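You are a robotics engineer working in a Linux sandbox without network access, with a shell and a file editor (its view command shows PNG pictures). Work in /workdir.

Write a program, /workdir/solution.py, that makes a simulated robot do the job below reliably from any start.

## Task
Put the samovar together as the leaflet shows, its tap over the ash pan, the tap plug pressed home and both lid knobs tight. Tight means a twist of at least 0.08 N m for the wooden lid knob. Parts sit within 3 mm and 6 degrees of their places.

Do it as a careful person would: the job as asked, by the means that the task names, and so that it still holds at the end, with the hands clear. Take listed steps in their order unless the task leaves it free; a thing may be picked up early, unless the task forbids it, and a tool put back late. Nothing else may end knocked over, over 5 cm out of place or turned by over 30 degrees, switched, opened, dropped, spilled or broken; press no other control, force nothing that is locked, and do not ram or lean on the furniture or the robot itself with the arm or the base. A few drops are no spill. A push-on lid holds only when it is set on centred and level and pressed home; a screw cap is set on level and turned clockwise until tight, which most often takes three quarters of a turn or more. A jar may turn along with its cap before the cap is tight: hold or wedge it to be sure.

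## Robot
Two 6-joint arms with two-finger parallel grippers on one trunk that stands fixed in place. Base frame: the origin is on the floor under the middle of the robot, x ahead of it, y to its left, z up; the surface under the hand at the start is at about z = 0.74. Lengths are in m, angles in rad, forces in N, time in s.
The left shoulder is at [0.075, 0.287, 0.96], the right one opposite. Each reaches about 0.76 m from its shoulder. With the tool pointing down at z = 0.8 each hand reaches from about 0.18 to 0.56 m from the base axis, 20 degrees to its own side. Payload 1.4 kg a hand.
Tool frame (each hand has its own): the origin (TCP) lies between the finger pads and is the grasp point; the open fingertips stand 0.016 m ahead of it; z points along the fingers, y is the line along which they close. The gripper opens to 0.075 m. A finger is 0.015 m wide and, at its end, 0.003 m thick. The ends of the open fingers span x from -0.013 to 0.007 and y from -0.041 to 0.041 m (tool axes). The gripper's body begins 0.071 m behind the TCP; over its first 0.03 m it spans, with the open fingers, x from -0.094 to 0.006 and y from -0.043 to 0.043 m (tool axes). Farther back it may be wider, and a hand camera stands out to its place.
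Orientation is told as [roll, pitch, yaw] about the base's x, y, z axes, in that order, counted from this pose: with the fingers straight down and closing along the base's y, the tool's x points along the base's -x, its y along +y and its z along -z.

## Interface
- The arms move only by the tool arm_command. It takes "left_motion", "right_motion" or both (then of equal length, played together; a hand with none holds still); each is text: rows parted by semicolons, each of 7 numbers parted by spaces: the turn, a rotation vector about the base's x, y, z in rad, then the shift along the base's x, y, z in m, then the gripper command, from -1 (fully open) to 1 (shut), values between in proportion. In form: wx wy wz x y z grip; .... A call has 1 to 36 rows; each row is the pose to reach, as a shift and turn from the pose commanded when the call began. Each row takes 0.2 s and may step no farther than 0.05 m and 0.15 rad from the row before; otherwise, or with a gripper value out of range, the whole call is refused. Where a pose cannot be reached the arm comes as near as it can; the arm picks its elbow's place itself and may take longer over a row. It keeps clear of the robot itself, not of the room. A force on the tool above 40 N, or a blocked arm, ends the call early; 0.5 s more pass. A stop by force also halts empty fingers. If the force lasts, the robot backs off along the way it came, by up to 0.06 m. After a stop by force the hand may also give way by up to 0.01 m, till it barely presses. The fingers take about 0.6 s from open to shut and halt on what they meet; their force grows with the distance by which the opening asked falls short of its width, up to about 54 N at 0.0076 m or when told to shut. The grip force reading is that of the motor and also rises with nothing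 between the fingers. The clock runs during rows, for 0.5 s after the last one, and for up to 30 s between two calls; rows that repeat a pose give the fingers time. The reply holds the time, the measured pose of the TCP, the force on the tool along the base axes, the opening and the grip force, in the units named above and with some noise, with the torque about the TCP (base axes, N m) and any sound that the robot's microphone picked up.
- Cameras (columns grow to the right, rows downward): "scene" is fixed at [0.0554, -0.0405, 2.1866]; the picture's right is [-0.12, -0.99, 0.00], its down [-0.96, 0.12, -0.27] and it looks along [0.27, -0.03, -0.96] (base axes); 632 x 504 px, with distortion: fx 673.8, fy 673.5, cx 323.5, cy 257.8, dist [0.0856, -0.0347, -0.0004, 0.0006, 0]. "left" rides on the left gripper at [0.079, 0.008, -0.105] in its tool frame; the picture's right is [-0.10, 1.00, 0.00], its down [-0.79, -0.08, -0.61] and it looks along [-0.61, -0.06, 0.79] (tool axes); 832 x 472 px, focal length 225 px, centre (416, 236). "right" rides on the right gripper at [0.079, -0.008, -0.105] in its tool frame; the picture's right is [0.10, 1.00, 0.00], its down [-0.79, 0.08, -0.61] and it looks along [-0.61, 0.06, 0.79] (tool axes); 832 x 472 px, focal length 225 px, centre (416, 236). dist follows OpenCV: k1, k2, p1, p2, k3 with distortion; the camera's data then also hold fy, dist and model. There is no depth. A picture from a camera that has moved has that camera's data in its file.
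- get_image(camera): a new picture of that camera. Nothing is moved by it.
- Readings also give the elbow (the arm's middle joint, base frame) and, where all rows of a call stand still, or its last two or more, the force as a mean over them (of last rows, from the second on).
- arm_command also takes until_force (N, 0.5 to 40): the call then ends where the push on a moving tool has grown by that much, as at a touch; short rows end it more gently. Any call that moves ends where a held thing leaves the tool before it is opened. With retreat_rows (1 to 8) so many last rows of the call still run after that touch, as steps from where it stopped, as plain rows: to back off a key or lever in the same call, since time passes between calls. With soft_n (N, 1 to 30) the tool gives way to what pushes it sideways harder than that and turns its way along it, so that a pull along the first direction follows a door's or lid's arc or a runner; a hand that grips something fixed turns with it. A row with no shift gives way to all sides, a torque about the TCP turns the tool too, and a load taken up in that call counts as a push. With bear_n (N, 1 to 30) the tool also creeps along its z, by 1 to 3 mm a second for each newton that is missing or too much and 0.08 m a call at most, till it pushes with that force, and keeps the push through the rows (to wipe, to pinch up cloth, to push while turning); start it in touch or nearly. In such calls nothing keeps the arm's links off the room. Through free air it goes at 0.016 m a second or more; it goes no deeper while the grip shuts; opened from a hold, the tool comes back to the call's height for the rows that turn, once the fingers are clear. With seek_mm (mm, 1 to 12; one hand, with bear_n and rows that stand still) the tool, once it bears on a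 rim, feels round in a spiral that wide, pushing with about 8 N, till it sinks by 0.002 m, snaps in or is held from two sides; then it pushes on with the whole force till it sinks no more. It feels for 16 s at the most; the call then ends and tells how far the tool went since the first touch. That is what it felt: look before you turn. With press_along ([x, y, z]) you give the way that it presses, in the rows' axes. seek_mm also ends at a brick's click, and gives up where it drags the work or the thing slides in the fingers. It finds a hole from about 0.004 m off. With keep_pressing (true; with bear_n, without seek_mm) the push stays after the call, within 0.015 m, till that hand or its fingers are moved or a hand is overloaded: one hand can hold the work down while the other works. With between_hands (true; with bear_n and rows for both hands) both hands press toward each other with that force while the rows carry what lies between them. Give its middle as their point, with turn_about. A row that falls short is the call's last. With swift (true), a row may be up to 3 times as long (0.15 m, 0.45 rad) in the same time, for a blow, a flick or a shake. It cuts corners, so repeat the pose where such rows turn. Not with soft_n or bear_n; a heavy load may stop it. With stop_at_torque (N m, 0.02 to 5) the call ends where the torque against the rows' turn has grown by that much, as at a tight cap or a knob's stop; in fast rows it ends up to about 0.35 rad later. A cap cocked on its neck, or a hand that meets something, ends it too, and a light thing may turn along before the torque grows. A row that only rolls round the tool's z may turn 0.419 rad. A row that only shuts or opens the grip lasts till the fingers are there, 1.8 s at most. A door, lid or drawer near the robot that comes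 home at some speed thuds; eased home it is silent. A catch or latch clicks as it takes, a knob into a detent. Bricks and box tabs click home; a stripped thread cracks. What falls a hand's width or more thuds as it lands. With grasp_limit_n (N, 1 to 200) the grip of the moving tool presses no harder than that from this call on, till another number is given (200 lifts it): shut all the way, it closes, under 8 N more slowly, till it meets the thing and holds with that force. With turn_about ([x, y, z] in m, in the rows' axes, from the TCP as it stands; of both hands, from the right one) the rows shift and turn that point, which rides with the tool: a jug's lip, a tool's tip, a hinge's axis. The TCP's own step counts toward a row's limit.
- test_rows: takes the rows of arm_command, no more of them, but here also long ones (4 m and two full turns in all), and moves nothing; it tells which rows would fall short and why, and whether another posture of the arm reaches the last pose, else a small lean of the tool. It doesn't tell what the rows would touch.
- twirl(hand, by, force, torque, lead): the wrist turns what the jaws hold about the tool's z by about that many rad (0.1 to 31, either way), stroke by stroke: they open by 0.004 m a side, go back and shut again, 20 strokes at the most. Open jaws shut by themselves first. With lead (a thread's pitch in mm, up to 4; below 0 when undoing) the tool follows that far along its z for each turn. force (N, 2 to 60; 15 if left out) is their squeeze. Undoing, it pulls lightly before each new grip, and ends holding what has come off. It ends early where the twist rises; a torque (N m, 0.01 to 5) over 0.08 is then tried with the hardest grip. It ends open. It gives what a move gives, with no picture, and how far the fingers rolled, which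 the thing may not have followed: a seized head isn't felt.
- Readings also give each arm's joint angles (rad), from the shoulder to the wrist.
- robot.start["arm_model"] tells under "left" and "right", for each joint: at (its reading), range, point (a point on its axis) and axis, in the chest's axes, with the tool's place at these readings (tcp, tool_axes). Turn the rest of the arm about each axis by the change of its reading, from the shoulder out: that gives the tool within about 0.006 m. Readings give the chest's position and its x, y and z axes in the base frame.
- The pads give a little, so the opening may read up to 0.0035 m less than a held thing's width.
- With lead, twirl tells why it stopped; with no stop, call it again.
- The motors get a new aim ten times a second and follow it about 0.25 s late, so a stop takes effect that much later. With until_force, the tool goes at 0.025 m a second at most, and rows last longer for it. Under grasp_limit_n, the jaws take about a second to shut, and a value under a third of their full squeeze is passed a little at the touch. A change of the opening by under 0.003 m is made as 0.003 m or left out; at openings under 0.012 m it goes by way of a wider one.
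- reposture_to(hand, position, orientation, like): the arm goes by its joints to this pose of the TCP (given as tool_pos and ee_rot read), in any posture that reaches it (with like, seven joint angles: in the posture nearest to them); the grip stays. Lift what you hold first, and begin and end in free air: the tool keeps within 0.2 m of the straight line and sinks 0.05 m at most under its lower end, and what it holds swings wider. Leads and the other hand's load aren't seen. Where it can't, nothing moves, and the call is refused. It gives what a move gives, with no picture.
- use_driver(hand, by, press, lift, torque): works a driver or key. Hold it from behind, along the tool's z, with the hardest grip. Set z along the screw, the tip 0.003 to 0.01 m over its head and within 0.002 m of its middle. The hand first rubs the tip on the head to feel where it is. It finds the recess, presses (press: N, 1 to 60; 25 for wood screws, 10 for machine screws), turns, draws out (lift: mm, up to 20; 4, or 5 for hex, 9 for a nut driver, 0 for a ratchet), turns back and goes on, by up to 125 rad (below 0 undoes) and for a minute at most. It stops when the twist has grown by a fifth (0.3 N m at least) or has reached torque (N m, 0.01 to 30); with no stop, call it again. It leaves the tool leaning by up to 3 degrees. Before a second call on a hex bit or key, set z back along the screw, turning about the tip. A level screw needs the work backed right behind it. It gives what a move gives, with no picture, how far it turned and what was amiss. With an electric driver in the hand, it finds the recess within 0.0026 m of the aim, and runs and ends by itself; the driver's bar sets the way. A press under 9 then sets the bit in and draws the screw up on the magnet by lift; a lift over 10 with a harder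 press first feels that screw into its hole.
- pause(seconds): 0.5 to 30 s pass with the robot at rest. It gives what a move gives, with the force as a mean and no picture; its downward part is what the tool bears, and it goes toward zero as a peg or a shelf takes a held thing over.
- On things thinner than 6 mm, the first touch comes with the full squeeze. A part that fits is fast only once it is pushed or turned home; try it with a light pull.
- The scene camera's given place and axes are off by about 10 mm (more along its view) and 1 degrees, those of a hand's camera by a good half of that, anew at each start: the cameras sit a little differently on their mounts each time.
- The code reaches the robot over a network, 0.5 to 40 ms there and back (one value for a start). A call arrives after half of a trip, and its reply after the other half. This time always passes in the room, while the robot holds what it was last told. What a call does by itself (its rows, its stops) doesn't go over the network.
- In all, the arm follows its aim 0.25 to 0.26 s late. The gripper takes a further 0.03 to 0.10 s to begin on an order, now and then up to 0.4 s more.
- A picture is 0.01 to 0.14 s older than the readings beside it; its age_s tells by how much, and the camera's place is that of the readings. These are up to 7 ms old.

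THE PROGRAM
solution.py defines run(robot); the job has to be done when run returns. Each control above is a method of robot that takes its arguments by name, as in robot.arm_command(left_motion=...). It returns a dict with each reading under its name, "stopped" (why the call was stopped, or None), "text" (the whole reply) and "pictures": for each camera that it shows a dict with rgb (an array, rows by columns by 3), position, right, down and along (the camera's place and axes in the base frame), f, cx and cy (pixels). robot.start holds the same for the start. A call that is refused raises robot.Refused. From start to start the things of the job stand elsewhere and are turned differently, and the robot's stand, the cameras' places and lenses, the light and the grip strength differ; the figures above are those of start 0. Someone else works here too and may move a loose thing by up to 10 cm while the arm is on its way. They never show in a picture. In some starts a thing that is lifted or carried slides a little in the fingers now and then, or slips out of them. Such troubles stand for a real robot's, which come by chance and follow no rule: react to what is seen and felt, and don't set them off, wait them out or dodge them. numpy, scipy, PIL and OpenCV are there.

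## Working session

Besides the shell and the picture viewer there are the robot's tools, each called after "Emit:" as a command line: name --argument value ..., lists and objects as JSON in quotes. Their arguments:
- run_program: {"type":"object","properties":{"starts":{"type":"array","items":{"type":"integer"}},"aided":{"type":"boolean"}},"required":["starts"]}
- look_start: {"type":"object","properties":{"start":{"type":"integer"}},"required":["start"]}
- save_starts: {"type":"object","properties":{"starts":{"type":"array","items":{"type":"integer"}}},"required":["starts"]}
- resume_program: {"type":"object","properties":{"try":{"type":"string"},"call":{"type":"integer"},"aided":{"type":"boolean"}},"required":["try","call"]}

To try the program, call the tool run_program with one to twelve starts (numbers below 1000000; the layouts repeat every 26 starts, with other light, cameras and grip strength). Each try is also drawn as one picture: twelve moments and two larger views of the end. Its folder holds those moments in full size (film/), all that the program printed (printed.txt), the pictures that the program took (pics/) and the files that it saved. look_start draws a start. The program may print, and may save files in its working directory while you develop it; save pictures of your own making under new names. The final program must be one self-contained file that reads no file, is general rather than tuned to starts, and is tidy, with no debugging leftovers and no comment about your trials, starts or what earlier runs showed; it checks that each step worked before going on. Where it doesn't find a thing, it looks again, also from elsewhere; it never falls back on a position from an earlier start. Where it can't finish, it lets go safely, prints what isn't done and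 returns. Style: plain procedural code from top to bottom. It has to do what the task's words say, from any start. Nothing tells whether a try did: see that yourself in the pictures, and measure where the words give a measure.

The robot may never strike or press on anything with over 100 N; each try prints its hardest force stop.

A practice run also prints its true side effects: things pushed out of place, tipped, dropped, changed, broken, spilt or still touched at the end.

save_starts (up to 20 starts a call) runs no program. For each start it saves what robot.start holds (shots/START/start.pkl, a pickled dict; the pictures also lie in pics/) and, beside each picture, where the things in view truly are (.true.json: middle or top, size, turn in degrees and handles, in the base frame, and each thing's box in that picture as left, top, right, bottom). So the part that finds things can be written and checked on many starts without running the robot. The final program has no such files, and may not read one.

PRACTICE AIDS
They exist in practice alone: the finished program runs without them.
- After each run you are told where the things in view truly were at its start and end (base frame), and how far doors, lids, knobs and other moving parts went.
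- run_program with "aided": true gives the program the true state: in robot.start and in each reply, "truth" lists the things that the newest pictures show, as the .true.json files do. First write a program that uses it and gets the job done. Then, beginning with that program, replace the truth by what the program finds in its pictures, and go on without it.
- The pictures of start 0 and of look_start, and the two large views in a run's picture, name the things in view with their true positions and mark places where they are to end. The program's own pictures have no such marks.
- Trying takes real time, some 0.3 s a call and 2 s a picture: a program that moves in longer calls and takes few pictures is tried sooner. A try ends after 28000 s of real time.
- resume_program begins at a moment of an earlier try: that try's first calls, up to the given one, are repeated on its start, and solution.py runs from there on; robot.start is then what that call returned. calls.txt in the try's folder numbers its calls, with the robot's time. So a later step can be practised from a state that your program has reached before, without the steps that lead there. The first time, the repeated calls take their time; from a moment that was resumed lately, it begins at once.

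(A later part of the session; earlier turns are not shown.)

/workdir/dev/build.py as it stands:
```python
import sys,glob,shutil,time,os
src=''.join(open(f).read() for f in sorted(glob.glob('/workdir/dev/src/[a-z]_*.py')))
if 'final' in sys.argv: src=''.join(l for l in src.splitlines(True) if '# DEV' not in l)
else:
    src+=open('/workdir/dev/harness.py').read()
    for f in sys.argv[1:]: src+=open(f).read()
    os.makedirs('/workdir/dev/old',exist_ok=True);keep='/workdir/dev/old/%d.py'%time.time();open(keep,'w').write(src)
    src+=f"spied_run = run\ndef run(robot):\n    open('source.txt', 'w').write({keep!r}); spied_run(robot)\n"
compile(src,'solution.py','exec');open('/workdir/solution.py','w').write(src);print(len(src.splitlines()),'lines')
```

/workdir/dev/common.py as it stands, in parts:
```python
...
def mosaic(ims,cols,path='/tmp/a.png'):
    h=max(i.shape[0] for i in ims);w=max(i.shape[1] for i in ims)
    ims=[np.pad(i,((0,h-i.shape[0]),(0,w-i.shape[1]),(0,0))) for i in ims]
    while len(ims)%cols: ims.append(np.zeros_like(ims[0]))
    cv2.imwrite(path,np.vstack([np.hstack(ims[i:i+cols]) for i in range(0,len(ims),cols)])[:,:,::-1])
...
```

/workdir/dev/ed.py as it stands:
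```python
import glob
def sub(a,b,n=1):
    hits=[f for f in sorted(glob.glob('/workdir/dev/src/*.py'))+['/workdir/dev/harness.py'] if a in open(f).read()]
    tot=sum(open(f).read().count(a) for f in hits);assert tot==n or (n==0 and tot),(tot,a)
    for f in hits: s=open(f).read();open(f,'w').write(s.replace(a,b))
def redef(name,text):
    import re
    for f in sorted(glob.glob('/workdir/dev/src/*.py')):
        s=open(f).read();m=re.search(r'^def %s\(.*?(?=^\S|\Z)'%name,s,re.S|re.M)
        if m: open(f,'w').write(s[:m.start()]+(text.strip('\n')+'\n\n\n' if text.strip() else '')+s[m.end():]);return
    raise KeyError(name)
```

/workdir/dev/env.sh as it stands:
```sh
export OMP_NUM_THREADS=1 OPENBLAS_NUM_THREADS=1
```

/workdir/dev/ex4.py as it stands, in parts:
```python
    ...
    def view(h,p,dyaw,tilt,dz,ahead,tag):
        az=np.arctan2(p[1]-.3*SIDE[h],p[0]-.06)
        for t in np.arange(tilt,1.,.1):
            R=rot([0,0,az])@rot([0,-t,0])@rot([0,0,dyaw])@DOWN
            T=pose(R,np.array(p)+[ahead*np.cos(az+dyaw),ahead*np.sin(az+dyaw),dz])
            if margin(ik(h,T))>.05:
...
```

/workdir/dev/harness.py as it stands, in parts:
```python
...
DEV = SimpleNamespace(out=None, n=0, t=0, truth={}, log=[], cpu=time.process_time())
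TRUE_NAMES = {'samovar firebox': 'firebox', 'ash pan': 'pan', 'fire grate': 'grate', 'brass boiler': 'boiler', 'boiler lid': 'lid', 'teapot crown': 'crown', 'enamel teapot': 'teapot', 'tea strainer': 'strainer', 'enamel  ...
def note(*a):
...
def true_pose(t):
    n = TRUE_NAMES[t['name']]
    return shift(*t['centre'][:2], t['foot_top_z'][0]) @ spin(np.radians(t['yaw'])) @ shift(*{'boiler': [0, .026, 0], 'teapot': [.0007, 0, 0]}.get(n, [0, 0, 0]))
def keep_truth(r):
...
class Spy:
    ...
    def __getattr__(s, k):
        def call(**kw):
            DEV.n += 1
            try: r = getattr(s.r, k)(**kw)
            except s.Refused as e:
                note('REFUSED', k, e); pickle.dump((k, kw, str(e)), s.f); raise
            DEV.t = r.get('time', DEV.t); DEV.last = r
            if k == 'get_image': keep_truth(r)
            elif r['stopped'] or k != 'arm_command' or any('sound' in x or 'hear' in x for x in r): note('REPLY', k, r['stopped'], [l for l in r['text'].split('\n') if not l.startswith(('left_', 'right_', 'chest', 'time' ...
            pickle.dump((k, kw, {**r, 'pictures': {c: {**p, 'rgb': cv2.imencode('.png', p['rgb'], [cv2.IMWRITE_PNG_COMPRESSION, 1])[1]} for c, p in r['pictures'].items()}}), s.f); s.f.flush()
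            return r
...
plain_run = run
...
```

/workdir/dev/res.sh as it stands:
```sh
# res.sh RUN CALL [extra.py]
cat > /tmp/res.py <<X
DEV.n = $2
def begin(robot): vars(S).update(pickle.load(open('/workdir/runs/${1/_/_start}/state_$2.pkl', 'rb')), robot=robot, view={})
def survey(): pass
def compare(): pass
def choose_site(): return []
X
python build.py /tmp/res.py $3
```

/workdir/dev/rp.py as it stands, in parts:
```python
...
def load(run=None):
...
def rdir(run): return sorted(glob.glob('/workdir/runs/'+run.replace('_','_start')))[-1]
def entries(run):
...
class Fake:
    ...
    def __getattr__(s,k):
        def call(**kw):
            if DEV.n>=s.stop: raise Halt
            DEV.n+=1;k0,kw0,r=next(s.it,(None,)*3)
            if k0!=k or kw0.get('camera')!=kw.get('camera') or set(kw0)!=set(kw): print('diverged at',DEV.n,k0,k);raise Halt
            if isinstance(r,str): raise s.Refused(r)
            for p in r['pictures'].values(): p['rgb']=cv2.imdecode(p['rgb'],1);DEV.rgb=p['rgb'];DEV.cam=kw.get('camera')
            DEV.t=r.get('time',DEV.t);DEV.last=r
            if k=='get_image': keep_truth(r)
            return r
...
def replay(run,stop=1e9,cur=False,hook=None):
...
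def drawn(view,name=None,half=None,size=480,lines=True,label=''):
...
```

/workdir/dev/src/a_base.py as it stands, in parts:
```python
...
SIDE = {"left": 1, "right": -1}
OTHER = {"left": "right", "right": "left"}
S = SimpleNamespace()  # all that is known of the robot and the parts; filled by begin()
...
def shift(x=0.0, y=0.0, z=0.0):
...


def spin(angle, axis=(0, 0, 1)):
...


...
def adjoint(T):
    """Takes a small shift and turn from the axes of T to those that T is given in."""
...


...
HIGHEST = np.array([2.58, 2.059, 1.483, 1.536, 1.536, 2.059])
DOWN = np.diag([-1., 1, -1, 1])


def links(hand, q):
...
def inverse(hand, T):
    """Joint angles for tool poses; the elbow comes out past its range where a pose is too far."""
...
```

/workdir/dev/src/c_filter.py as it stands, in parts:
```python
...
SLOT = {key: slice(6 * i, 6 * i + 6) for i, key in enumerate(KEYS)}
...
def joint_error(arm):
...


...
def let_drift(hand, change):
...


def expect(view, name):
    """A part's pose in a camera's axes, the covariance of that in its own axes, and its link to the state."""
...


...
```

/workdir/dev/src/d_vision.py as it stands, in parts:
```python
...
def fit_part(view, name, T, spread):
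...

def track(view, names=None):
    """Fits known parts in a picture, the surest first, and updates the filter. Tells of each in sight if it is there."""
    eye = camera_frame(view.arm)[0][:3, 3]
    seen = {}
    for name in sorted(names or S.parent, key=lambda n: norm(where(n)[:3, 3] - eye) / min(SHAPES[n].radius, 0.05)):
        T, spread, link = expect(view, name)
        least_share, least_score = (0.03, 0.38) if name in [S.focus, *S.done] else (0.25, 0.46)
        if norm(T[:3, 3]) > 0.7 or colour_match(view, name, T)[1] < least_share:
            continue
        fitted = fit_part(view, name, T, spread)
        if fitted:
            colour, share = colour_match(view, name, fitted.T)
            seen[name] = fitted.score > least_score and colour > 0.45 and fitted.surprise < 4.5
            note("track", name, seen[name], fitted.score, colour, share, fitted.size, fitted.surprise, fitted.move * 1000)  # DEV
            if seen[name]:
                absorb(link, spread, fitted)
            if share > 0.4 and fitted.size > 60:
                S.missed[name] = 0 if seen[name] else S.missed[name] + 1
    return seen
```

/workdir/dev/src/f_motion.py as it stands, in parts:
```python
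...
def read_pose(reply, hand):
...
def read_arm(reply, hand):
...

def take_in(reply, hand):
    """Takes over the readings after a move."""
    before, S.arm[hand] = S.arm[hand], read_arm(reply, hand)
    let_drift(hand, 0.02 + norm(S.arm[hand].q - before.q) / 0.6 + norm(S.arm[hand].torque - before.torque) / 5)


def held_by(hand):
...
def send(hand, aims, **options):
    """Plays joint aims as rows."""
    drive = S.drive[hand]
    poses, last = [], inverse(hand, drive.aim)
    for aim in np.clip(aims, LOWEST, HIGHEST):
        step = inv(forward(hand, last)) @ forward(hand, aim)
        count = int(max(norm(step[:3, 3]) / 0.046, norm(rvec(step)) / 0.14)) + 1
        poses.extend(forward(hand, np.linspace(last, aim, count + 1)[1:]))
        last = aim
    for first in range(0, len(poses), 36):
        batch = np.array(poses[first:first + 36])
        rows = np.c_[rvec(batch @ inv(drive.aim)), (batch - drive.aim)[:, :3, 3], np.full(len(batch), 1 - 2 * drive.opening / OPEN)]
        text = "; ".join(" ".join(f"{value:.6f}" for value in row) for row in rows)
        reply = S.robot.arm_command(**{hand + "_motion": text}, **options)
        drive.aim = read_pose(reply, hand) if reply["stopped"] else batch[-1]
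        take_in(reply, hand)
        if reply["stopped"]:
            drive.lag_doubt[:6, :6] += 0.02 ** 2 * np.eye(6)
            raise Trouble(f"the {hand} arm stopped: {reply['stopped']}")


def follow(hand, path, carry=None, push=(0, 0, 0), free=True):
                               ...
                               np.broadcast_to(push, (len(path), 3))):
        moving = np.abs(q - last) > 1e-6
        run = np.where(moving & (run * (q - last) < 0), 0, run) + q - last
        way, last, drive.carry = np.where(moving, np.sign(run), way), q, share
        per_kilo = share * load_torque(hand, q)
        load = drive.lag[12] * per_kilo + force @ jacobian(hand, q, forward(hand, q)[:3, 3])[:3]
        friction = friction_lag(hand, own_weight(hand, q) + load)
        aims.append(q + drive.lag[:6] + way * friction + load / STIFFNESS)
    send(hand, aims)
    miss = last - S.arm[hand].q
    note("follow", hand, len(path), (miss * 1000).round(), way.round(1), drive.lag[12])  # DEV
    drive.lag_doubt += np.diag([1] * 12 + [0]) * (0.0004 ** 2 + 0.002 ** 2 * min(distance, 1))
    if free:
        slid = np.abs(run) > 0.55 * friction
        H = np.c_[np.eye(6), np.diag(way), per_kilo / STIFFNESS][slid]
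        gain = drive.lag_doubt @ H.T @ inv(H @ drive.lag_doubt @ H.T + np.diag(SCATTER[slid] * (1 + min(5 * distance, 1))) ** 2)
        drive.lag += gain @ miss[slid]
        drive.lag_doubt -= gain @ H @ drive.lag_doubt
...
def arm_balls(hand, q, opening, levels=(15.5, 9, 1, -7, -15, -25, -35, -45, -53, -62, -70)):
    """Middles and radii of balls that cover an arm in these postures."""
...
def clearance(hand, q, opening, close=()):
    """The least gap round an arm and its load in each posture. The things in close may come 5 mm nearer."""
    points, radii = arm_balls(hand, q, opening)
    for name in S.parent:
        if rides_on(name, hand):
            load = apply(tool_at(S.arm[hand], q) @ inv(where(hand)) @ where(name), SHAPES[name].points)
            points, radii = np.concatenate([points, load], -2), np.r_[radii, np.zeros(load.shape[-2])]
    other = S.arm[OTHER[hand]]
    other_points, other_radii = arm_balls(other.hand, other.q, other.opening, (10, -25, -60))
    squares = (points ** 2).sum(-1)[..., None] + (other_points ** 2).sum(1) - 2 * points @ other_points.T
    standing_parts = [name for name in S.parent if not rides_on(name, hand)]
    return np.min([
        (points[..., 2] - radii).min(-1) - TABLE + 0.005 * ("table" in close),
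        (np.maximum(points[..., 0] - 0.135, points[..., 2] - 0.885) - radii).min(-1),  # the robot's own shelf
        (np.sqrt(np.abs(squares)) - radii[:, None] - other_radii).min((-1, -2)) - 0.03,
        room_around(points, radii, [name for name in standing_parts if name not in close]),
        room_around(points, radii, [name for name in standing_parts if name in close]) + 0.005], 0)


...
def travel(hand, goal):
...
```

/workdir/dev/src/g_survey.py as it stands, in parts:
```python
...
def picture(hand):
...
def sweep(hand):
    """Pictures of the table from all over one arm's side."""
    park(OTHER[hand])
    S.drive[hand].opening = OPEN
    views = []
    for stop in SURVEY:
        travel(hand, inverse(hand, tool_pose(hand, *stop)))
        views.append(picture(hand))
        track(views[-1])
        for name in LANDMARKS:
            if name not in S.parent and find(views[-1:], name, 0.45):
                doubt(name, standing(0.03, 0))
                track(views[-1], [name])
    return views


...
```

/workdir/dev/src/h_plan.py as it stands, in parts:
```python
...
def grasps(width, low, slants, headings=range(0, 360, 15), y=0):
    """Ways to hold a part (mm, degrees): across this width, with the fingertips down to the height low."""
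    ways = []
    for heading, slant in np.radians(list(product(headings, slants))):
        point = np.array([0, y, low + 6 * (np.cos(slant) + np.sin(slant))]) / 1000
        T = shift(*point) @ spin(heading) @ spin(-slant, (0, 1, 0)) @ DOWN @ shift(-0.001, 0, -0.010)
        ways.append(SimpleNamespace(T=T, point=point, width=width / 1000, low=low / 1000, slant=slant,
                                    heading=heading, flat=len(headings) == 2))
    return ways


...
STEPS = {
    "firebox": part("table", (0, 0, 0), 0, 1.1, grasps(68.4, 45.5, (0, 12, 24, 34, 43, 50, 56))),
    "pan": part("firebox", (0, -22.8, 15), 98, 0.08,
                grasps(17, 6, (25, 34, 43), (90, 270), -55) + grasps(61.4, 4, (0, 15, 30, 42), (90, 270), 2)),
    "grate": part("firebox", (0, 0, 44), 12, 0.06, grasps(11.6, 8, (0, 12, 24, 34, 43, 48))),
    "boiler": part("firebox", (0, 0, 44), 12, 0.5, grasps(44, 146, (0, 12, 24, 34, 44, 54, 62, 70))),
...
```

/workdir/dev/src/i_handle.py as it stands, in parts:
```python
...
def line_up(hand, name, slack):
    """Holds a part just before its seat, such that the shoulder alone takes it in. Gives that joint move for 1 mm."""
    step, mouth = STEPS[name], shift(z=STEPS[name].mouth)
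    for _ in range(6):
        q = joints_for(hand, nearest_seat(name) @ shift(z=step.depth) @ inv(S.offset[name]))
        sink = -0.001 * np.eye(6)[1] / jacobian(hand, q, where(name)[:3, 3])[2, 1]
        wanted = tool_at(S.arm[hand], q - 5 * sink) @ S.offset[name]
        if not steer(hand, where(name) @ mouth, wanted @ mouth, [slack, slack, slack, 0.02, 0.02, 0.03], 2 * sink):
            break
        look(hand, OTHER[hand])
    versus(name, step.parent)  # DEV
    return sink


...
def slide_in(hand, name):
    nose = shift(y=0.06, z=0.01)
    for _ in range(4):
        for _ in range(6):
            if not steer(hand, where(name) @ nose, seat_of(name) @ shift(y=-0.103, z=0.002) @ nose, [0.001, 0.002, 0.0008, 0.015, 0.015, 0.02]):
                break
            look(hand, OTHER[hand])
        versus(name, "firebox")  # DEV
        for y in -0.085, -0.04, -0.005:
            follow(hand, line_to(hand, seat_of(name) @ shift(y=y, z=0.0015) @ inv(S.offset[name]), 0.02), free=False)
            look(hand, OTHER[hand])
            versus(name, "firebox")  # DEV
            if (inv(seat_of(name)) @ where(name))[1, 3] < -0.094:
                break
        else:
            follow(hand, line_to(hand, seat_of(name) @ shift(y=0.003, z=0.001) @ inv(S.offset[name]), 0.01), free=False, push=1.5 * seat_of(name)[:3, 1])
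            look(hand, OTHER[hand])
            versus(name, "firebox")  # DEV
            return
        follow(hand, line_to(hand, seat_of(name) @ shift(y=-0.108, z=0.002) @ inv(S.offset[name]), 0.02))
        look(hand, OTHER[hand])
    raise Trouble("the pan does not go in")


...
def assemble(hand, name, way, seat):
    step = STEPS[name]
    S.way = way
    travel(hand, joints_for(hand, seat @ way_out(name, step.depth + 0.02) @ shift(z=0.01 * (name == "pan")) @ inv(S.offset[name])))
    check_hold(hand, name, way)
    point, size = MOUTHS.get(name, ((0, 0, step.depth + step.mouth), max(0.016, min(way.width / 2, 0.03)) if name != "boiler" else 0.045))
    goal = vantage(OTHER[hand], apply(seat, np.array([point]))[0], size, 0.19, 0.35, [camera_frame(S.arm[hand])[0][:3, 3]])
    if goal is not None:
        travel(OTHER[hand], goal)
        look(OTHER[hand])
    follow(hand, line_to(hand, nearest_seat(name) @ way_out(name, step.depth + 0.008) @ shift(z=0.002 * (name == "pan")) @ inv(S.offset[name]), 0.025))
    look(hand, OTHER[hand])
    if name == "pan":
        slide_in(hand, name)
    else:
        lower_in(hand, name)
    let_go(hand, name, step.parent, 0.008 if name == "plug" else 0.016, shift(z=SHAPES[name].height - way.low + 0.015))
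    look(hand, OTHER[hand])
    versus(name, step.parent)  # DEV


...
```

Emit:
run_program --starts '[0,3]' --aided true

```text
start 0: the program ran to its end; ended at 333 s after 236 calls; force stops 0; side effects: sam ash is still touched; picture: runs/011_start0/film.png
truly, at the start (base frame, m): samovar firebox middle [0.51, -0.035, 0.768], turned -98.0 degrees; ash pan middle [0.306, -0.049, 0.752], turned -87.0 degrees; fire grate middle [0.363, 0.367, 0.75], turned -149.0 degrees; brass boiler middle [0.623, 0.202, 0.826], turned -94.0 degrees; boiler lid middle [0.538, -0.219, 0.751], turned 94.0 degrees; teapot crown middle [0.321, -0.151, 0.759], turned -98.0 degrees; enamel teapot middle [0.459, -0.499, 0.778], turned -99.0 degrees; tea strainer middle [0.274, -0.442, 0.756], turned 140.0 degrees; enamel teapot lid middle [0.407, -0.291, 0.754], turned -91.0 degrees; tap plug middle [0.392, 0.201, 0.769], turned -119.0 degrees; wooden lid knob middle [0.29, 0.215, 0.751], turned 28.0 degrees; wooden lid knob middle [0.307, 0.093, 0.751], turned 18.0 degrees; key block middle [0.392, 0.201, 0.748], turned -119.0 degrees
truly, at the end (base frame, m): samovar firebox middle [0.352, -0.013, 0.768], turned -164.0 degrees; ash pan middle [0.318, 0.111, 0.766], turned -165.0 degrees; fire grate middle [0.363, 0.367, 0.75], turned -149.0 degrees; brass boiler middle [0.623, 0.202, 0.826], turned -94.0 degrees; boiler lid middle [0.538, -0.219, 0.751], turned 94.0 degrees; teapot crown middle [0.317, -0.221, 0.759], turned -128.0 degrees; enamel teapot middle [0.459, -0.499, 0.778], turned -99.0 degrees; tea strainer middle [0.274, -0.442, 0.756], turned 140.0 degrees; enamel teapot lid middle [0.407, -0.291, 0.754], turned -91.0 degrees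; tap plug middle [0.392, 0.201, 0.769], turned -119.0 degrees; wooden lid knob middle [0.29, 0.215, 0.751], turned 28.0 degrees; wooden lid knob middle [0.353, -0.379, 0.751], turned -103.0 degrees; key block middle [0.392, 0.201, 0.748], turned -119.0 degrees
gauge [-4.1 3.4 -1.0] median 2.3 lid(5mm 1deg) teapot(7mm -0deg) cap(5mm 0deg) missing []
the crown is not where it was
the pan does not go in
Traceback (most recent call last):
  File "solution.py", line 1572, in run
    try: plain_run(Spy(robot))
         ~~~~~~~~~^^^^^^^^^^^^
  File "solution.py", line 1509, in run
    persist(name)
    ~~~~~~~^^^^^^
  File "solution.py", line 1492, in persist
    if move_once(name, aside) or aside:
       ~~~~~~~~~^^^^^^^^^^^^^
  File "solution.py", line 1463, in move_once
    assemble(hand, name, way, place)
    ~~~~~~~~^^^^^^^^^^^^^^^^^^^^^^^^
  File "solution.py", line 1450, in assemble
    slide_in(hand, name)
    ~~~~~~~~^^^^^^^^^^^^
  File "solution.py", line 1431, in slide_in
    raise Trouble("the pan does not go in")
<run_path>.Trouble: the pan does not go in

calls 236 time 332.6 cpu 40

start 3: the program ran to its end; ended at 184 s after 111 calls; force stops 0; side effects: none; picture: runs/011_start3/film.png
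truly, at the start (base frame, m): samovar firebox middle [0.518, 0.07, 0.768], turned 13.0 degrees; ash pan middle [0.3, 0.165, 0.752], turned 140.0 degrees; fire grate middle [0.541, 0.557, 0.75], turned 77.0 degrees; brass boiler middle [0.503, 0.281, 0.826], turned -100.0 degrees; boiler lid middle [0.581, -0.164, 0.751], turned 179.0 degrees; teapot crown middle [0.372, -0.011, 0.759], turned 65.0 degrees; enamel teapot middle [0.497, -0.358, 0.778], turned 46.0 degrees; tea strainer middle [0.381, -0.211, 0.756], turned 111.0 degrees; enamel teapot lid middle [0.278, -0.018, 0.754], turned 96.0 degrees; tap plug middle [0.492, 0.432, 0.769], turned -80.0 degrees; wooden lid knob middle [0.398, 0.525, 0.751], turned 59.0 degrees; wooden lid knob middle [0.327, 0.288, 0.751], turned 150.0 degrees; key block middle [0.492, 0.432, 0.748], turned -80.0 degrees
truly, at the end (base frame, m): samovar firebox middle [0.323, 0.126, 0.768], turned -165.0 degrees; ash pan middle [0.273, 0.459, 0.752], turned -30.0 degrees; fire grate middle [0.541, 0.557, 0.75], turned 77.0 degrees; brass boiler middle [0.503, 0.281, 0.826], turned -100.0 degrees; boiler lid middle [0.581, -0.164, 0.751], turned 179.0 degrees; teapot crown middle [0.372, -0.011, 0.759], turned 65.0 degrees; enamel teapot middle [0.497, -0.358, 0.778], turned 46.0 degrees; tea strainer middle [0.381, -0.211, 0.756], turned 111.0 degrees; enamel teapot lid middle [0.278, -0.018, 0.754], turned 96.0 degrees; tap plug middle [0.492, 0.432, 0.769], turned -80.0 degrees; wooden lid knob middle [0.398, 0.525, 0.751], turned 59.0 degrees; wooden lid knob middle [0.394, 0.384, 0.751], turned -179.0 degrees; key block middle [0.492, 0.432, 0.748], turned -80.0 degrees
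gauge [-7.1 0.6 -7.4] median 1.7 teapot(5mm -1deg) missing []
the fingers missed the pan
Traceback (most recent call last):
  File "solution.py", line 1572, in run
    try: plain_run(Spy(robot))
         ~~~~~~~~~^^^^^^^^^^^^
  File "solution.py", line 1509, in run
    persist(name)
    ~~~~~~~^^^^^^
  File "solution.py", line 1492, in persist
    if move_once(name, aside) or aside:
       ~~~~~~~~~^^^^^^^^^^^^^
  File "solution.py", line 1461, in move_once
    pick(hand, name, way)
    ~~~~^^^^^^^^^^^^^^^^^
  File "solution.py", line 1323, in pick
    raise Trouble(f"the fingers missed the {name}")
<run_path>.Trouble: the fingers missed the pan

calls 111 time 184.0 cpu 27
```

```bash
cd /workdir/dev; cat > n.sh <<'E'
# n.sh RUN FROM TO [regex to keep]
awk -v a=$2 -v b=$3 '$1>=a && $1<=b' /workdir/runs/${1/_/_start}/notes.txt | grep -E "^[0-9]+ [0-9]+ (${4:-[^t]})" | cut -d' ' -f1,3- | sed 's/\.0 / /g;s/\.0]/]/g' | cut -c1-200
E
chmod +x *.sh; ./n.sh 011_3 98 111 'follow|steer|grip|plan|track pan'; ./n.sh 011_0 0 999 'CHECK|plan|vant|TROU'; ./n.sh 011_0 150 185 'steer|versus|follow|hold'
```

```text
98 track pan True 0.59 0.95 1.00 577.90 0.89 [-0.2 0.1 -0.3 -2.3 1.7 0.5]
98 plan pan -0.08 left 25.00 True [31.1 14.6] [25 6 69 -4 -16 -34] [-16 13 53 12 20 55]
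99 follow left 12 [1 5 7 -0 3 1] [1 -1 1 -1 -1 1] 1.27
100 track pan True 0.61 0.96 0.90 586.09 0.97 [1.1 0.9 0.3 3.8 -0.4 -1.9]
101 follow left 5 [3 57 23 -70 2 -3] [-1 1 1 -1 -1 1] 1.29
102 track pan True 0.60 0.96 0.90 582.68 0.90 [0.1 -0.5 -0.2 1 0.7 0.4]
102 steer left [-2.9 -2.5 -13.7] [-0.4 0.6 0.1] 4.78
103 follow left 9 [-2 48 18 -66 0 -1] [-1 1 1 -1 -0.6 -1] 1.50
103 steer left [1 -0.8 -10.4] [-0.1 -0.1 0] 3.48
104 follow left 9 [-1 37 17 -55 0 1] [-1 1 1 -1 -0.5 -1] 1.62
104 steer left [-0.2 -0.4 -8.5] [0 -0.1 -0.2] 2.84
105 follow left 8 [0 38 21 -55 0 0] [-0.6 1 1 -1 -0.5 -0.6] 1.69
106 follow left 8 [-4 169 55 -219 -2 -5] [1 1 1 -1 1 1] 1.74
107 track pan True 0.58 0.96 0.88 549.26 0.84 [-0.2 0.3 0.1 -1.6 -0.2 -0.3]
107 steer left [-1.9 -1.1 -33.3] [-0.3 0.1 0.1] 22.25
108 follow left 16 [0 159 63 -217 2 6] [0.5 1 1 -1 0.6 -1] 1.74
108 steer left [-1.6 -0.8 -34.7] [-0.2 0.1 -0.4] 23.18
109 follow left 14 [0 157 57 -209 0 -2] [0.5 1 1 -1 0.5 -0.4] 1.80
109 steer left [-0.3 -0.1 -33.5] [-0.2 0 -0.4] 22.33
110 follow left 14 [0 162 56 -211 1 0] [0.6 1 1 -1 0.3 -0.2] 1.84
111 grip pan 0.00 17.00 41.30
26 CHECKPOINT pan
26 plan pan 2.07 left 0.00 False [47 30] [-49 56 -15 53 -2 -54] [-1 59 -21 56 -3 -3]
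48 CHECKPOINT knob 1
48 plan knob 1 1.63 right 0.00 False [35 -38] [63 60 -26 51 -1 -39] [-17 31 29 25 -1 0]
68 CHECKPOINT crown
70 vantage left 0.38 48.00 0.73
73 vantage right 0.37 58.69 2.09
75 plan crown 1.32 right 0.00 False [31 -22] [31 27 30 28 -2 3] [18 22 39 24 -2 4]
77 TROUBLE the crown is not where it was
79 vantage left 0.37 58.06 0.77
82 vantage right 0.35 56.56 1.11
84 plan crown 1.29 right 0.00 False [31 -22] [41 21 40 24 -2 -3] [18 22 39 24 -2 4]
105 CHECKPOINT firebox
105 plan firebox -0.86 right 0.00 True [34 -2] [36 58 -32 59 -2 -104] [49 41 -2 45 -2 -24]
130 CHECKPOINT pan
132 vantage left 0.37 53.22 0.62
134 vantage left 0.39 53.12 2.21
136 plan pan -0.54 left 25.00 True [34.1 1.3] [-2 29 35 4 -3 -3] [-37 27 32 14 13 34]
150 vantage right 0.25 29.83 1.93
236 TROUBLE the pan does not go in
150 hold pan True 17.30 [0 -1.9 -0.6] [-0.2 0 0] tilt 0.44 z 23.76 mass 0.09
151 follow right 24 [5 27 -12 -10 4 4] [1 -1 1 -1 -1 -1] 1.31
153 follow left 5 [-6 -1 -1 6 5 5] [-1 1 -1 -1 -1 -1] 0.09
155 steer left [-2.1 -4.2 0.7] [-0 0.2 -0.5] 3.12
156 follow left 6 [-3 0 0 7 0 4] [-1 0.5 -0.6 -1 -0.6 -1] 0.09
158 steer left [-2.5 0.8 -0.2] [0.3 0.5 -0.5] 2.66
159 follow left 6 [0 0 0 -5 1 -9] [1 0.1 -0.6 1 1 1] 0.09
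161 steer left [1.9 0.9 1.2] [-0.1 0.2 0.6] 2.54
162 follow left 7 [-3 0 0 2 -1 -2] [1 -0.1 -0.6 0.5 1 0.6] 0.09
164 steer left [-0.1 -1.4 0.1] [0.5 0 0.2] 0.93
164 versus pan true [1.8 -125.1 9] yaw 0 tilt 4 mine [-0.6 -127 16.4] [0.5 -0.1 -0.2]
165 follow left 6 [-8 2 -13 -31 26 -9] [-1 1 -1 1 -1 -1] 0.09
167 versus pan true [1.9 -120.6 0] yaw 0 tilt 7 mine [2.4 -123.6 10.4] [-2.7 -0.7 0.4]
168 follow left 6 [7 3 0 -2 2 2] [1 -1 1 -1 1 1] 0.09
170 steer left [3.9 -1.8 -0.4] [-0.1 -0.1 0.3] 4.09
171 follow left 7 [-2 -1 2 6 -1 -5] [0.6 1 0.6 -1 0.6 -1] 0.09
173 steer left [-1.5 0 -0.9] [0.4 0.9 0.1] 2.18
174 follow left 6 [0 0 0 -3 1 -4] [0.4 0.5 0.4 1 0.6 -1] 0.08
176 steer left [0.5 -1.2 0.4] [0.2 0.3 -0] 1.03
177 follow left 6 [1 0 -2 -3 -1 4] [-1 0.1 0.2 -1 0.6 -1] 0.08
179 steer left [0.3 -2.1 0.7] [0.2 -0.1 -0.7] 1.59
180 follow left 6 [-2 0 2 -8 0 0] [-1 -0.1 -0.1 -1 0.6 -0.6] 0.08
182 steer left [1 -1.3 0.6] [0.2 -0.2 -0.6] 1.59
183 follow left 6 [0 0 0 2 0 0] [-0.6 -0.2 -0.1 -1 0.6 1] 0.09
185 steer left [-0.4 -0.2 -0.2] [0.4 0.3 -0.4] 0.80
185 versus pan true [0.1 -123.2 9] yaw 0 tilt 4 mine [-0.1 -125.8 16.7] [0.5 0.2 0.4]
```

```bash
cd /workdir/dev; . env.sh; ./n.sh 011_0 136 167 'track (pan|firebox)|grip|hold'; cat > t5.py <<'E'
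exec(open('rp.py').read())
for i,e in enumerate(entries('011_3')):
    if i in(106,): print([l for l in e[2]['text'].split('\n') if not l.startswith(('right','chest'))])
for i,e in enumerate(entries('011_0')):
    if 136<i<168 and e[0]=='get_image': print(i,[(t['tilt'],t['foot_top_z']) for t in e[2]['truth'] if t['name']=='ash pan'],end='')
replay('011_0',164)
mosaic([drawn(S.view['left'],'pan',size=600),drawn(S.view['right'],'pan',size=600)],2)
E
python t5.py
```

```text
136 track pan True 0.51 0.92 1.00 528.37 1.27 [0.3 1.7 1.1 3.9 0.7 1.2]
138 track pan True 0.57 0.89 0.91 461.48 0.86 [-0.3 2.5 0.5 2.5 1.7 -8]
140 track pan True 0.52 0.88 0.80 428.35 2.20 [0.3 -0.7 -1.4 -3.1 -1.2 -4.7]
142 track pan True 0.60 0.88 0.65 365.87 0.94 [-0.3 0.2 -0.4 -2.4 0.3 1.4]
145 grip pan 17.30 17.00 53.40
146 track pan True 0.50 0.83 0.45 244.79 0.68 [-0.2 -0.2 0.2 -5.8 2.9 1.2]
148 track pan True 0.45 0.87 0.45 244.57 0.45 [-0.2 -0.3 -0.1 -2.6 3.4 3]
148 hold pan True 17.30 [0.1 -2 -0.6] [-1 0.1 -0.1] tilt 1.36 z 31.06 mass 0.09
150 track pan True 0.48 0.90 0.45 242.03 1.43 [-0.3 0.3 0 14.2 -0.9 4]
150 track firebox True 0.50 0.95 0.11 89.12 0.54 [0.3 0.4 0.5 -0.1 0.2 -0.4]
150 hold pan True 17.30 [0 -1.9 -0.6] [-0.2 0 0] tilt 0.44 z 23.76 mass 0.09
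152 track firebox True 0.65 0.98 0.69 970.38 1.44 [0.3 0.6 1.7 -0.4 2 -2.6]
152 track pan False 0.22 0.93 0.89 489.90 2.33 [0.6 1.1 -1.5 -1.7 -2.9 -16.6]
154 track pan True 0.43 0.88 0.45 243.74 1.17 [0 0 -0.5 -4.8 -1.6 0.9]
154 track firebox True 0.44 0.95 0.14 89.56 0.52 [0.1 0.1 -0.2 -1.7 -0.4 -0]
155 track firebox False 0.32 0.95 0.69 967.18 2.46 [0.3 0.4 -0.6 -1.1 -0.3 3]
155 track pan False 0.12 0.93 0.68 360.47 2.28 [0.5 1 -1.2 2 1.2 -2]
157 track pan True 0.44 0.86 0.45 245.44 0.59 [0 0.1 -0.2 -1.5 -0.2 0.2]
157 track firebox True 0.52 0.95 0.14 95.08 0.64 [-0.3 -0 -0.3 -1.5 0 0.5]
158 track firebox False 0.37 0.95 0.70 967.80 2.28 [0.4 0.4 -0.5 -1.5 -0.5 2.5]
158 track pan False 0.16 0.95 0.64 357.37 1.97 [0.8 0.6 -0.8 0.1 -3.4 -11.4]
160 track pan True 0.47 0.88 0.45 249.30 0.59 [-0 -0 -0.1 -1.5 -0.7 0.7]
160 track firebox True 0.56 0.94 0.12 104.20 1.24 [-1 -0.2 -0.2 -0.9 0.2 1.7]
161 track firebox True 0.39 0.95 0.70 963.37 2.18 [0.4 0.4 -0.4 -1.6 -0.6 1.9]
161 track pan False 0.19 0.93 0.64 359.93 1.96 [0.9 0.4 -0.6 -0.2 -5.8 -15.2]
163 track pan True 0.46 0.88 0.46 249.24 0.28 [0 0 -0.1 -0.4 -0.5 -0.2]
163 track firebox True 0.53 0.92 0.12 98.92 0.62 [-0.4 0 0.1 -0.2 0.1 0.8]
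164 track firebox True 0.50 0.96 0.70 962.86 1.39 [0.3 0.3 -0.1 -0.4 -0.4 0.4]
164 track pan False 0.23 0.94 0.67 400.09 1.27 [0.4 0.2 -0.4 0.9 -3.2 -7.9]
166 track pan True 0.41 0.87 0.46 247.72 0.44 [0.1 0.1 -0.1 -0.2 -1.2 -1.5]
166 track firebox True 0.48 0.92 0.14 64.65 0.53 [0.4 0.2 0.2 0.2 0 -0.5]
167 track firebox True 0.52 0.97 0.70 963.22 1.06 [0.1 0.2 -0.1 -0.3 -0 1]
167 track pan False 0.25 0.93 0.55 341.26 2.05 [0.7 0.5 -0.6 -1.1 -4.8 -15]
['time: 173.7', 'left_tool_pos: [0.2462, 0.4095, 0.7933]', 'left_ee_rot: [0.029, -0.429, 1.068]', 'left_force: [0.4, -2.4, 3.4]', 'left_wrist_torque: [0.07, 0.12, 0.13]', 'left_gripper_width: 0.039', 'left_grasp_force: 0.2', 'left_joint angles: [-0.433, -0.056, 0.0, 2.726, 0.134, 1.845, 0.593]', 'left_elbow: [0.0649, 0.3021, 1.2239]', "left hand out of reach, approached as far as the arm can: row 3 (row 3: the arm would meet the robot's body; short by 0.007 m and 0.0 rad)", "left joints allow a turn about the tool's z of: [0.0, -0.873]"]
138 [(0, [0.74, 0.764])]140 [(0, [0.74, 0.764])]142 [(0, [0.74, 0.764])]146 [(0, [0.74, 0.764])]148 [(1, [0.77, 0.796])]150 [(4, [0.755, 0.788])]152 [(4, [0.755, 0.788])]154 [(4, [0.748, 0.781])]155 [(4, [0.748, 0.781])]157 [(4, [0.749, 0.782])]158 [(4, [0.749, 0.782])]160 [(4, [0.748, 0.781])]161 [(4, [0.748, 0.781])]163 [(4, [0.749, 0.782])]164 [(4, [0.749, 0.782])]166 [(7, [0.74, 0.779])]167 [(7, [0.74, 0.779])]gauge [-4.1 3.4 -1.0] median 2.3 lid(5mm 1deg) teapot(7mm -0deg) cap(5mm 0deg) missing []
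the crown is not where it was
```

View /tmp/a.png

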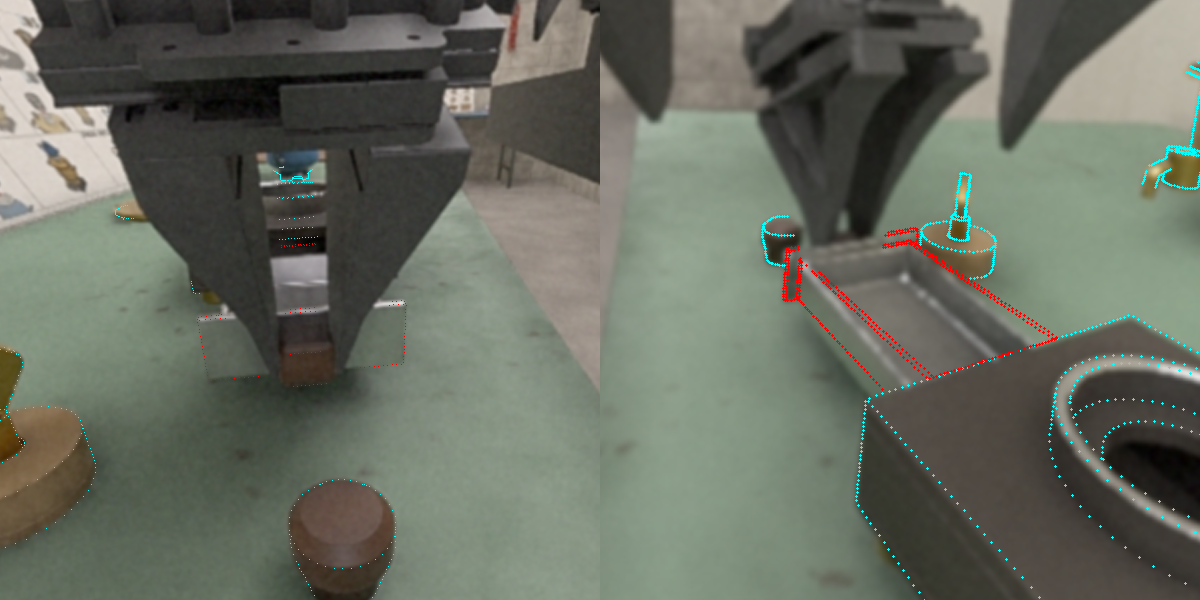

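```bash
cd /workdir/dev; . env.sh; cat >> rp.py <<'E'
def state(run,n,cur=True):
    load(None if cur else rdir(run));DEV.replay=1;DEV.out=open('/tmp/notes.txt','w');vars(S).update(pickle.load(open(rdir(run)+'/state_%d.pkl'%n,'rb')),view={})
E
cat > t5.py <<'E'
exec(open('rp.py').read())
state('011_3',98)
for i,e in enumerate(entries('011_3')):
    if i>98 and e[0]=='arm_command':
        a=read_arm(e[2],'left');p,r=arm_balls('left',inverse('left',read_pose(e[2],'left'))-joint_error(S.arm['left']),.04);g=np.maximum(p[:,0]-.135,p[:,2]-.885)-r;k=g.argmin();print(i,g[k]*1000,p[k]*1000,'reach' in e[2]['text'])
for run in '011_0','011_3','010_0','010_3':
  last=None
  for i,e in enumerate(entries(run)):
    if i and e[0]=='arm_command':
        if 'reach' in e[2]['text'] and run!='011_3': print(run,i,[l[:200] for l in e[2]['text'].split('\n') if 'reach' in l])
        h='right' if 'left_motion' in e[1] else 'left'
        if last:
            d=np.delete(np.subtract(e[2][h+'_joint angles'],last[h+'_joint angles']),2)*1000
            if abs(d).max()>2.5: print(run,i,h,d)
        last=e[2]
E
python t5.py
```

```text
99 15.48007875874879 [177.5 297.0 870.7] False
101 15.68989443050153 [177.7 297.2 866.0] True
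103 13.724923511887889 [175.7 295.6 864.8] True
104 14.534551602116249 [176.5 294.6 862.7] True
105 15.857178197855173 [177.9 295.4 863.1] True
106 15.066456195930108 [177.1 296.3 863.3] True
108 16.32128919533976 [178.3 295.8 864.7] False
109 14.508122786455493 [176.5 295.3 863.3] True
110 14.441746033719307 [176.4 295.4 863.5] True
111 13.695342674185703 [175.7 294.7 862.8] False
011_0 2 right [-2.0 2.0 -2.0 0.0 0.0 8.0]
011_0 15 left [-4.0 4.0 0.0 0.0 0.0 0.0]
011_0 74 left [0.0 0.0 0.0 2.0 -4.0 -5.0]
011_0 83 left [-2.0 0.0 1.0 0.0 -2.0 -5.0]
011_0 151 left [0.0 2.0 0.0 -5.0 -3.0 -7.0]
011_0 153 right [2.0 0.0 0.0 -7.0 0.0 0.0]
011_3 2 left [-5.0 0.0 0.0 0.0 -5.0 -3.0]
010_0 2 right [0.0 -1.0 0.0 -3.0 0.0 8.0]
010_3 2 left [-3.0 0.0 0.0 -2.0 -4.0 0.0]
```

```bash
cd /workdir/dev; . env.sh; cat > mv.py <<'E'
exec(open('rp.py').read());load()
for run in sys.argv[1:]:
    last={};tcp={}
    for i,e in enumerate(entries(run)):
        r=e if i==0 else e[2]
        if isinstance(r,str): continue
        for h in SIDE:
            if h+'_tool_pos' in r: tcp[h]=np.array(r[h+'_tool_pos'])
        for t in r.get('truth') or [] if i==0 or e[0]=='get_image' else []:
            n=TRUE_NAMES.get(t['name']);c=np.array(t['centre'])
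            if not n: continue
            if n=='knob':
                ks=[k for k in last if k.startswith('knob')]
                n='knob%d'%len(ks) if len(ks)<2 and all(norm(last[k][0]-c)>.01 for k in ks) else min(ks,key=lambda k:norm(last[k][0]-c)-(1 if last[k][2]<.05 and all(norm(last[j][0]-c)>.005 for j in ks) else 0))
            d=min(norm(p-c) for p in tcp.values())
            if n in last and norm(last[n][0]-c)>.004 and last[n][2]>(.1 if n=='boiler' else .07): print(run,n,'calls',last[n][1],i,(c-last[n][0])*1000,'tilt',t['tilt'],'hand',round(d,2))
            last[n]=c,i,d
E
python mv.py 011_0 011_3 010_0; ./n.sh 011_0 105 136 'track .* False'
```

```text
011_0 crown calls 75 77 [-56.0 9.0 0.0] tilt 0 hand 0.08
010_0 firebox calls 45 48 [59.0 -10.0 0.0] tilt 0 hand 0.32
107 track pan False 0.44 0.92 0.61 382.38 1.43 [0.3 1.8 0.2 2.1 1.9 -0.9]
109 track pan False 0.43 0.91 0.62 418.78 1.11 [0.2 1.5 0.1 1.2 1.1 -1.6]
109 track cap False 0.44 0.61 0.56 148.23 0.54 [-0 0.1 -0.3 0.9 -0 0.1]
114 track pan False 0.36 0.92 0.60 448.10 1.08 [0.2 0.4 -0.6 2.7 -0.7 -0.7]
119 track pan False 0.40 0.92 0.70 520.39 1.55 [-0.6 -0.1 -0.5 3.6 -1.6 2.4]
121 track pan False 0.43 0.90 0.65 387.53 2.18 [0.1 3.7 -0.9 6.9 0 -2.8]
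```

```bash
cd /workdir/dev; . env.sh; cat >> rp.py <<'E'
def gallery(run,name,calls,size=420,cols=3,cur=False,**kw):
    ims=[]
    def hook():
        global track
        t0=track
        def track(view,names=None):
            s=t0(view,names)
            if DEV.n in calls and len(ims)<len(calls): ims.append(drawn(view,name if isinstance(name,str) else name[calls.index(DEV.n)],size=size,label=DEV.n,**kw))
            return s
    replay(run,max(calls),cur,hook,first=min(calls)-1);mosaic(ims,cols)
def replay(run,stop=1e9,cur=False,hook=None,first=0):
    global begin,survey,compare,choose_site
    load(None if cur else rdir(run));DEV.replay=1;DEV.out=open('/tmp/notes.txt','w')
    ns=sorted(int(f.split('_')[-1][:-4]) for f in glob.glob(rdir(run)+'/state_*.pkl'))
    resumed='def survey(): pass' in open(open(rdir(run)+'/source.txt').read()).read()
    fake=Fake(run,stop);DEV.n=ns[0] if resumed else 0
    ok=[n for n in ns if n<=max(first,DEV.n) and (lambda s:s['focus']==list(STEPS)[min(len(s['done']),11)])(pickle.load(open(rdir(run)+'/state_%d.pkl'%n,'rb')))]
    if ok:
        while DEV.n<ok[-1]:
            e=next(fake.it);DEV.n+=1
            if e[0]=='get_image': keep_truth(e[2])
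        def begin(robot): vars(S).update(pickle.load(open(rdir(run)+'/state_%d.pkl'%ok[-1],'rb')),robot=robot,view={})
        survey=compare=lambda:None;choose_site=lambda:[]
    if hook: hook()
    try: plain_run(fake)
    except Halt: pass
    except Trouble as e: print(e)
E
python -c "
exec(open('rp.py').read());gallery('011_0','pan',[31,48,114,121,136,138])"
```

```text
gauge [-4.1 3.4 -1.0] median 2.3 lid(5mm 1deg) teapot(7mm -0deg) cap(5mm 0deg) missing []
the crown is not where it was
```

View /tmp/a.png

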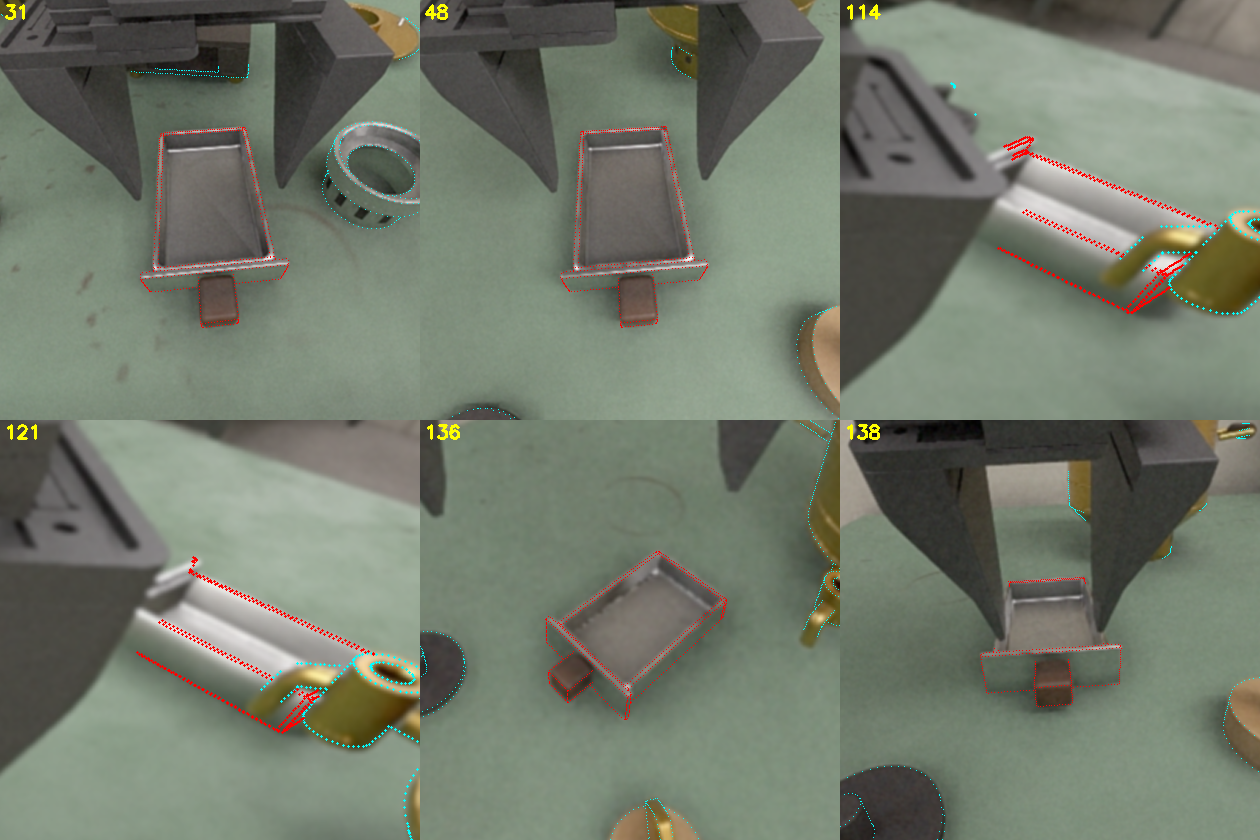

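```bash
cd /workdir/dev; . env.sh; cat > e1.py <<'E'
from ed import *
sub('''            if share > 0.4 and fitted.size > 60:
                S.missed[name] = 0 if seen[name] else S.missed[name] + 1
''','''                S.missed[name] = 0
            elif share > 0.4 and fitted.size > 60 and fitted.score * colour < 0.2:
                S.missed[name] += 1
''')
redef('take_in','''
def take_in(reply):
    """Takes over the readings after a move."""
    for hand in SIDE:
        before, S.arm[hand] = S.arm[hand], read_arm(reply, hand)
        let_drift(hand, 0.01 + norm(S.arm[hand].q - before.q) / 0.6 + norm(S.arm[hand].torque - before.torque) / 5)
''')
sub("        take_in(reply, hand)\n","        take_in(reply)\n")
sub('''        drive.aim = read_pose(reply, hand) if reply["stopped"] else batch[-1]''','''        stopped = reply["stopped"] or ("out of reach" if "would meet" in reply["text"] else None)
        drive.aim = read_pose(reply, hand) if stopped else batch[-1]''')
sub('''        if reply["stopped"]:
            drive.lag_doubt''','''        if stopped:
            drive.lag_doubt''')
sub('''arm stopped: {reply['stopped']}")''','''arm stopped: {stopped}")''')
sub("    send(hand, aims)\n","    send(hand, aims + aims[-1:] * (2 if distance > 0.15 else 0))\n")
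sub("np.maximum(points[..., 0] - 0.135, points[..., 2] - 0.885)","np.maximum(points[..., 0] - 0.155, points[..., 2] - 0.9)")
sub("elif r['stopped'] or k","elif r['stopped'] or 'reach' in r['text'] or k")
redef('look','''
def follow_slide(views, hand):
    """Checks whether a part has slid or turned between the fingers, and goes with it if so."""
    name = held_by(hand)
    offset, P = S.offset[name], S.P.copy()

    def rate(candidate):
        S.offset[name] = candidate
        fits = [fit_part(view, name, *expect(view, name)[:2]) for view in views]
        return np.mean([f.score * (1 - 0.005 * f.surprise ** 2) for f in fits if f] or 0)

    held_fast = rate(offset)
    lever = adjoint(inv(offset) @ PADS)
    S.P[SLOT[name], SLOT[name]] += lever @ np.diag([.0025, .0002, .003, .005, .025, .005]) ** 2 @ lever.T
    pitches = np.radians(np.arange(-24, 25, 4))
    candidates = PADS @ spin(pitches, (0, 1, 0)) @ inv(PADS) @ offset
    scores = np.array([rate(candidate) for candidate in candidates]) - 0.1 * np.abs(pitches)
    note("slide", name, held_fast, scores.max(), np.degrees(pitches[scores.argmax()]))  # DEV
    if scores.max() > max(held_fast + 0.02, 0.36):
        S.offset[name] = candidates[scores.argmax()]
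    else:
        S.offset[name], S.P = offset, P


def look(*hands):
    """Takes a picture with each hand. Tells of each part in sight if one of them shows it in its place."""
    seen = {}
    for hand in hands:
        S.view[hand] = picture(hand)
    views = [S.view[hand] for hand in hands]
    held = [name for name in map(held_by, SIDE) if name]
    for names in [name for name in S.parent if name not in held], held:
        for hand in hands:
            if held_by(hand) in names:
                follow_slide(views, hand)
        for view in views:
            for name, there in track(view, names).items():
                seen[name] = there or seen.get(name, False)
    return seen
''')
sub("def track(view, names=None):","def track(view, names):")
sub("sorted(names or S.parent,","sorted(names,")
sub("        track(views[-1])\n","        track(views[-1], S.parent)\n")
sub("DOWN = np.diag([-1., 1, -1, 1])\n","DOWN = np.diag([-1., 1, -1, 1])\nPADS = shift(0.001, 0, 0.010)\n")
sub("@ DOWN @ shift(-0.001, 0, -0.010)","@ DOWN @ inv(PADS)")
sub("[0.001, 0.002, 0.0008, 0.015, 0.015, 0.02]","[0.0013, 0.003, 0.0011, 0.025, 0.025, 0.025]")
sub("        travel(OTHER[hand], goal)\n        look(OTHER[hand])\n","        travel(OTHER[hand], goal)\n        look(OTHER[hand], hand)\n")
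sub("look(hand, OTHER[hand])","look(OTHER[hand], hand)",0)
E
python e1.py; ./res.sh 011_0 130
```

```text
1616 lines
```

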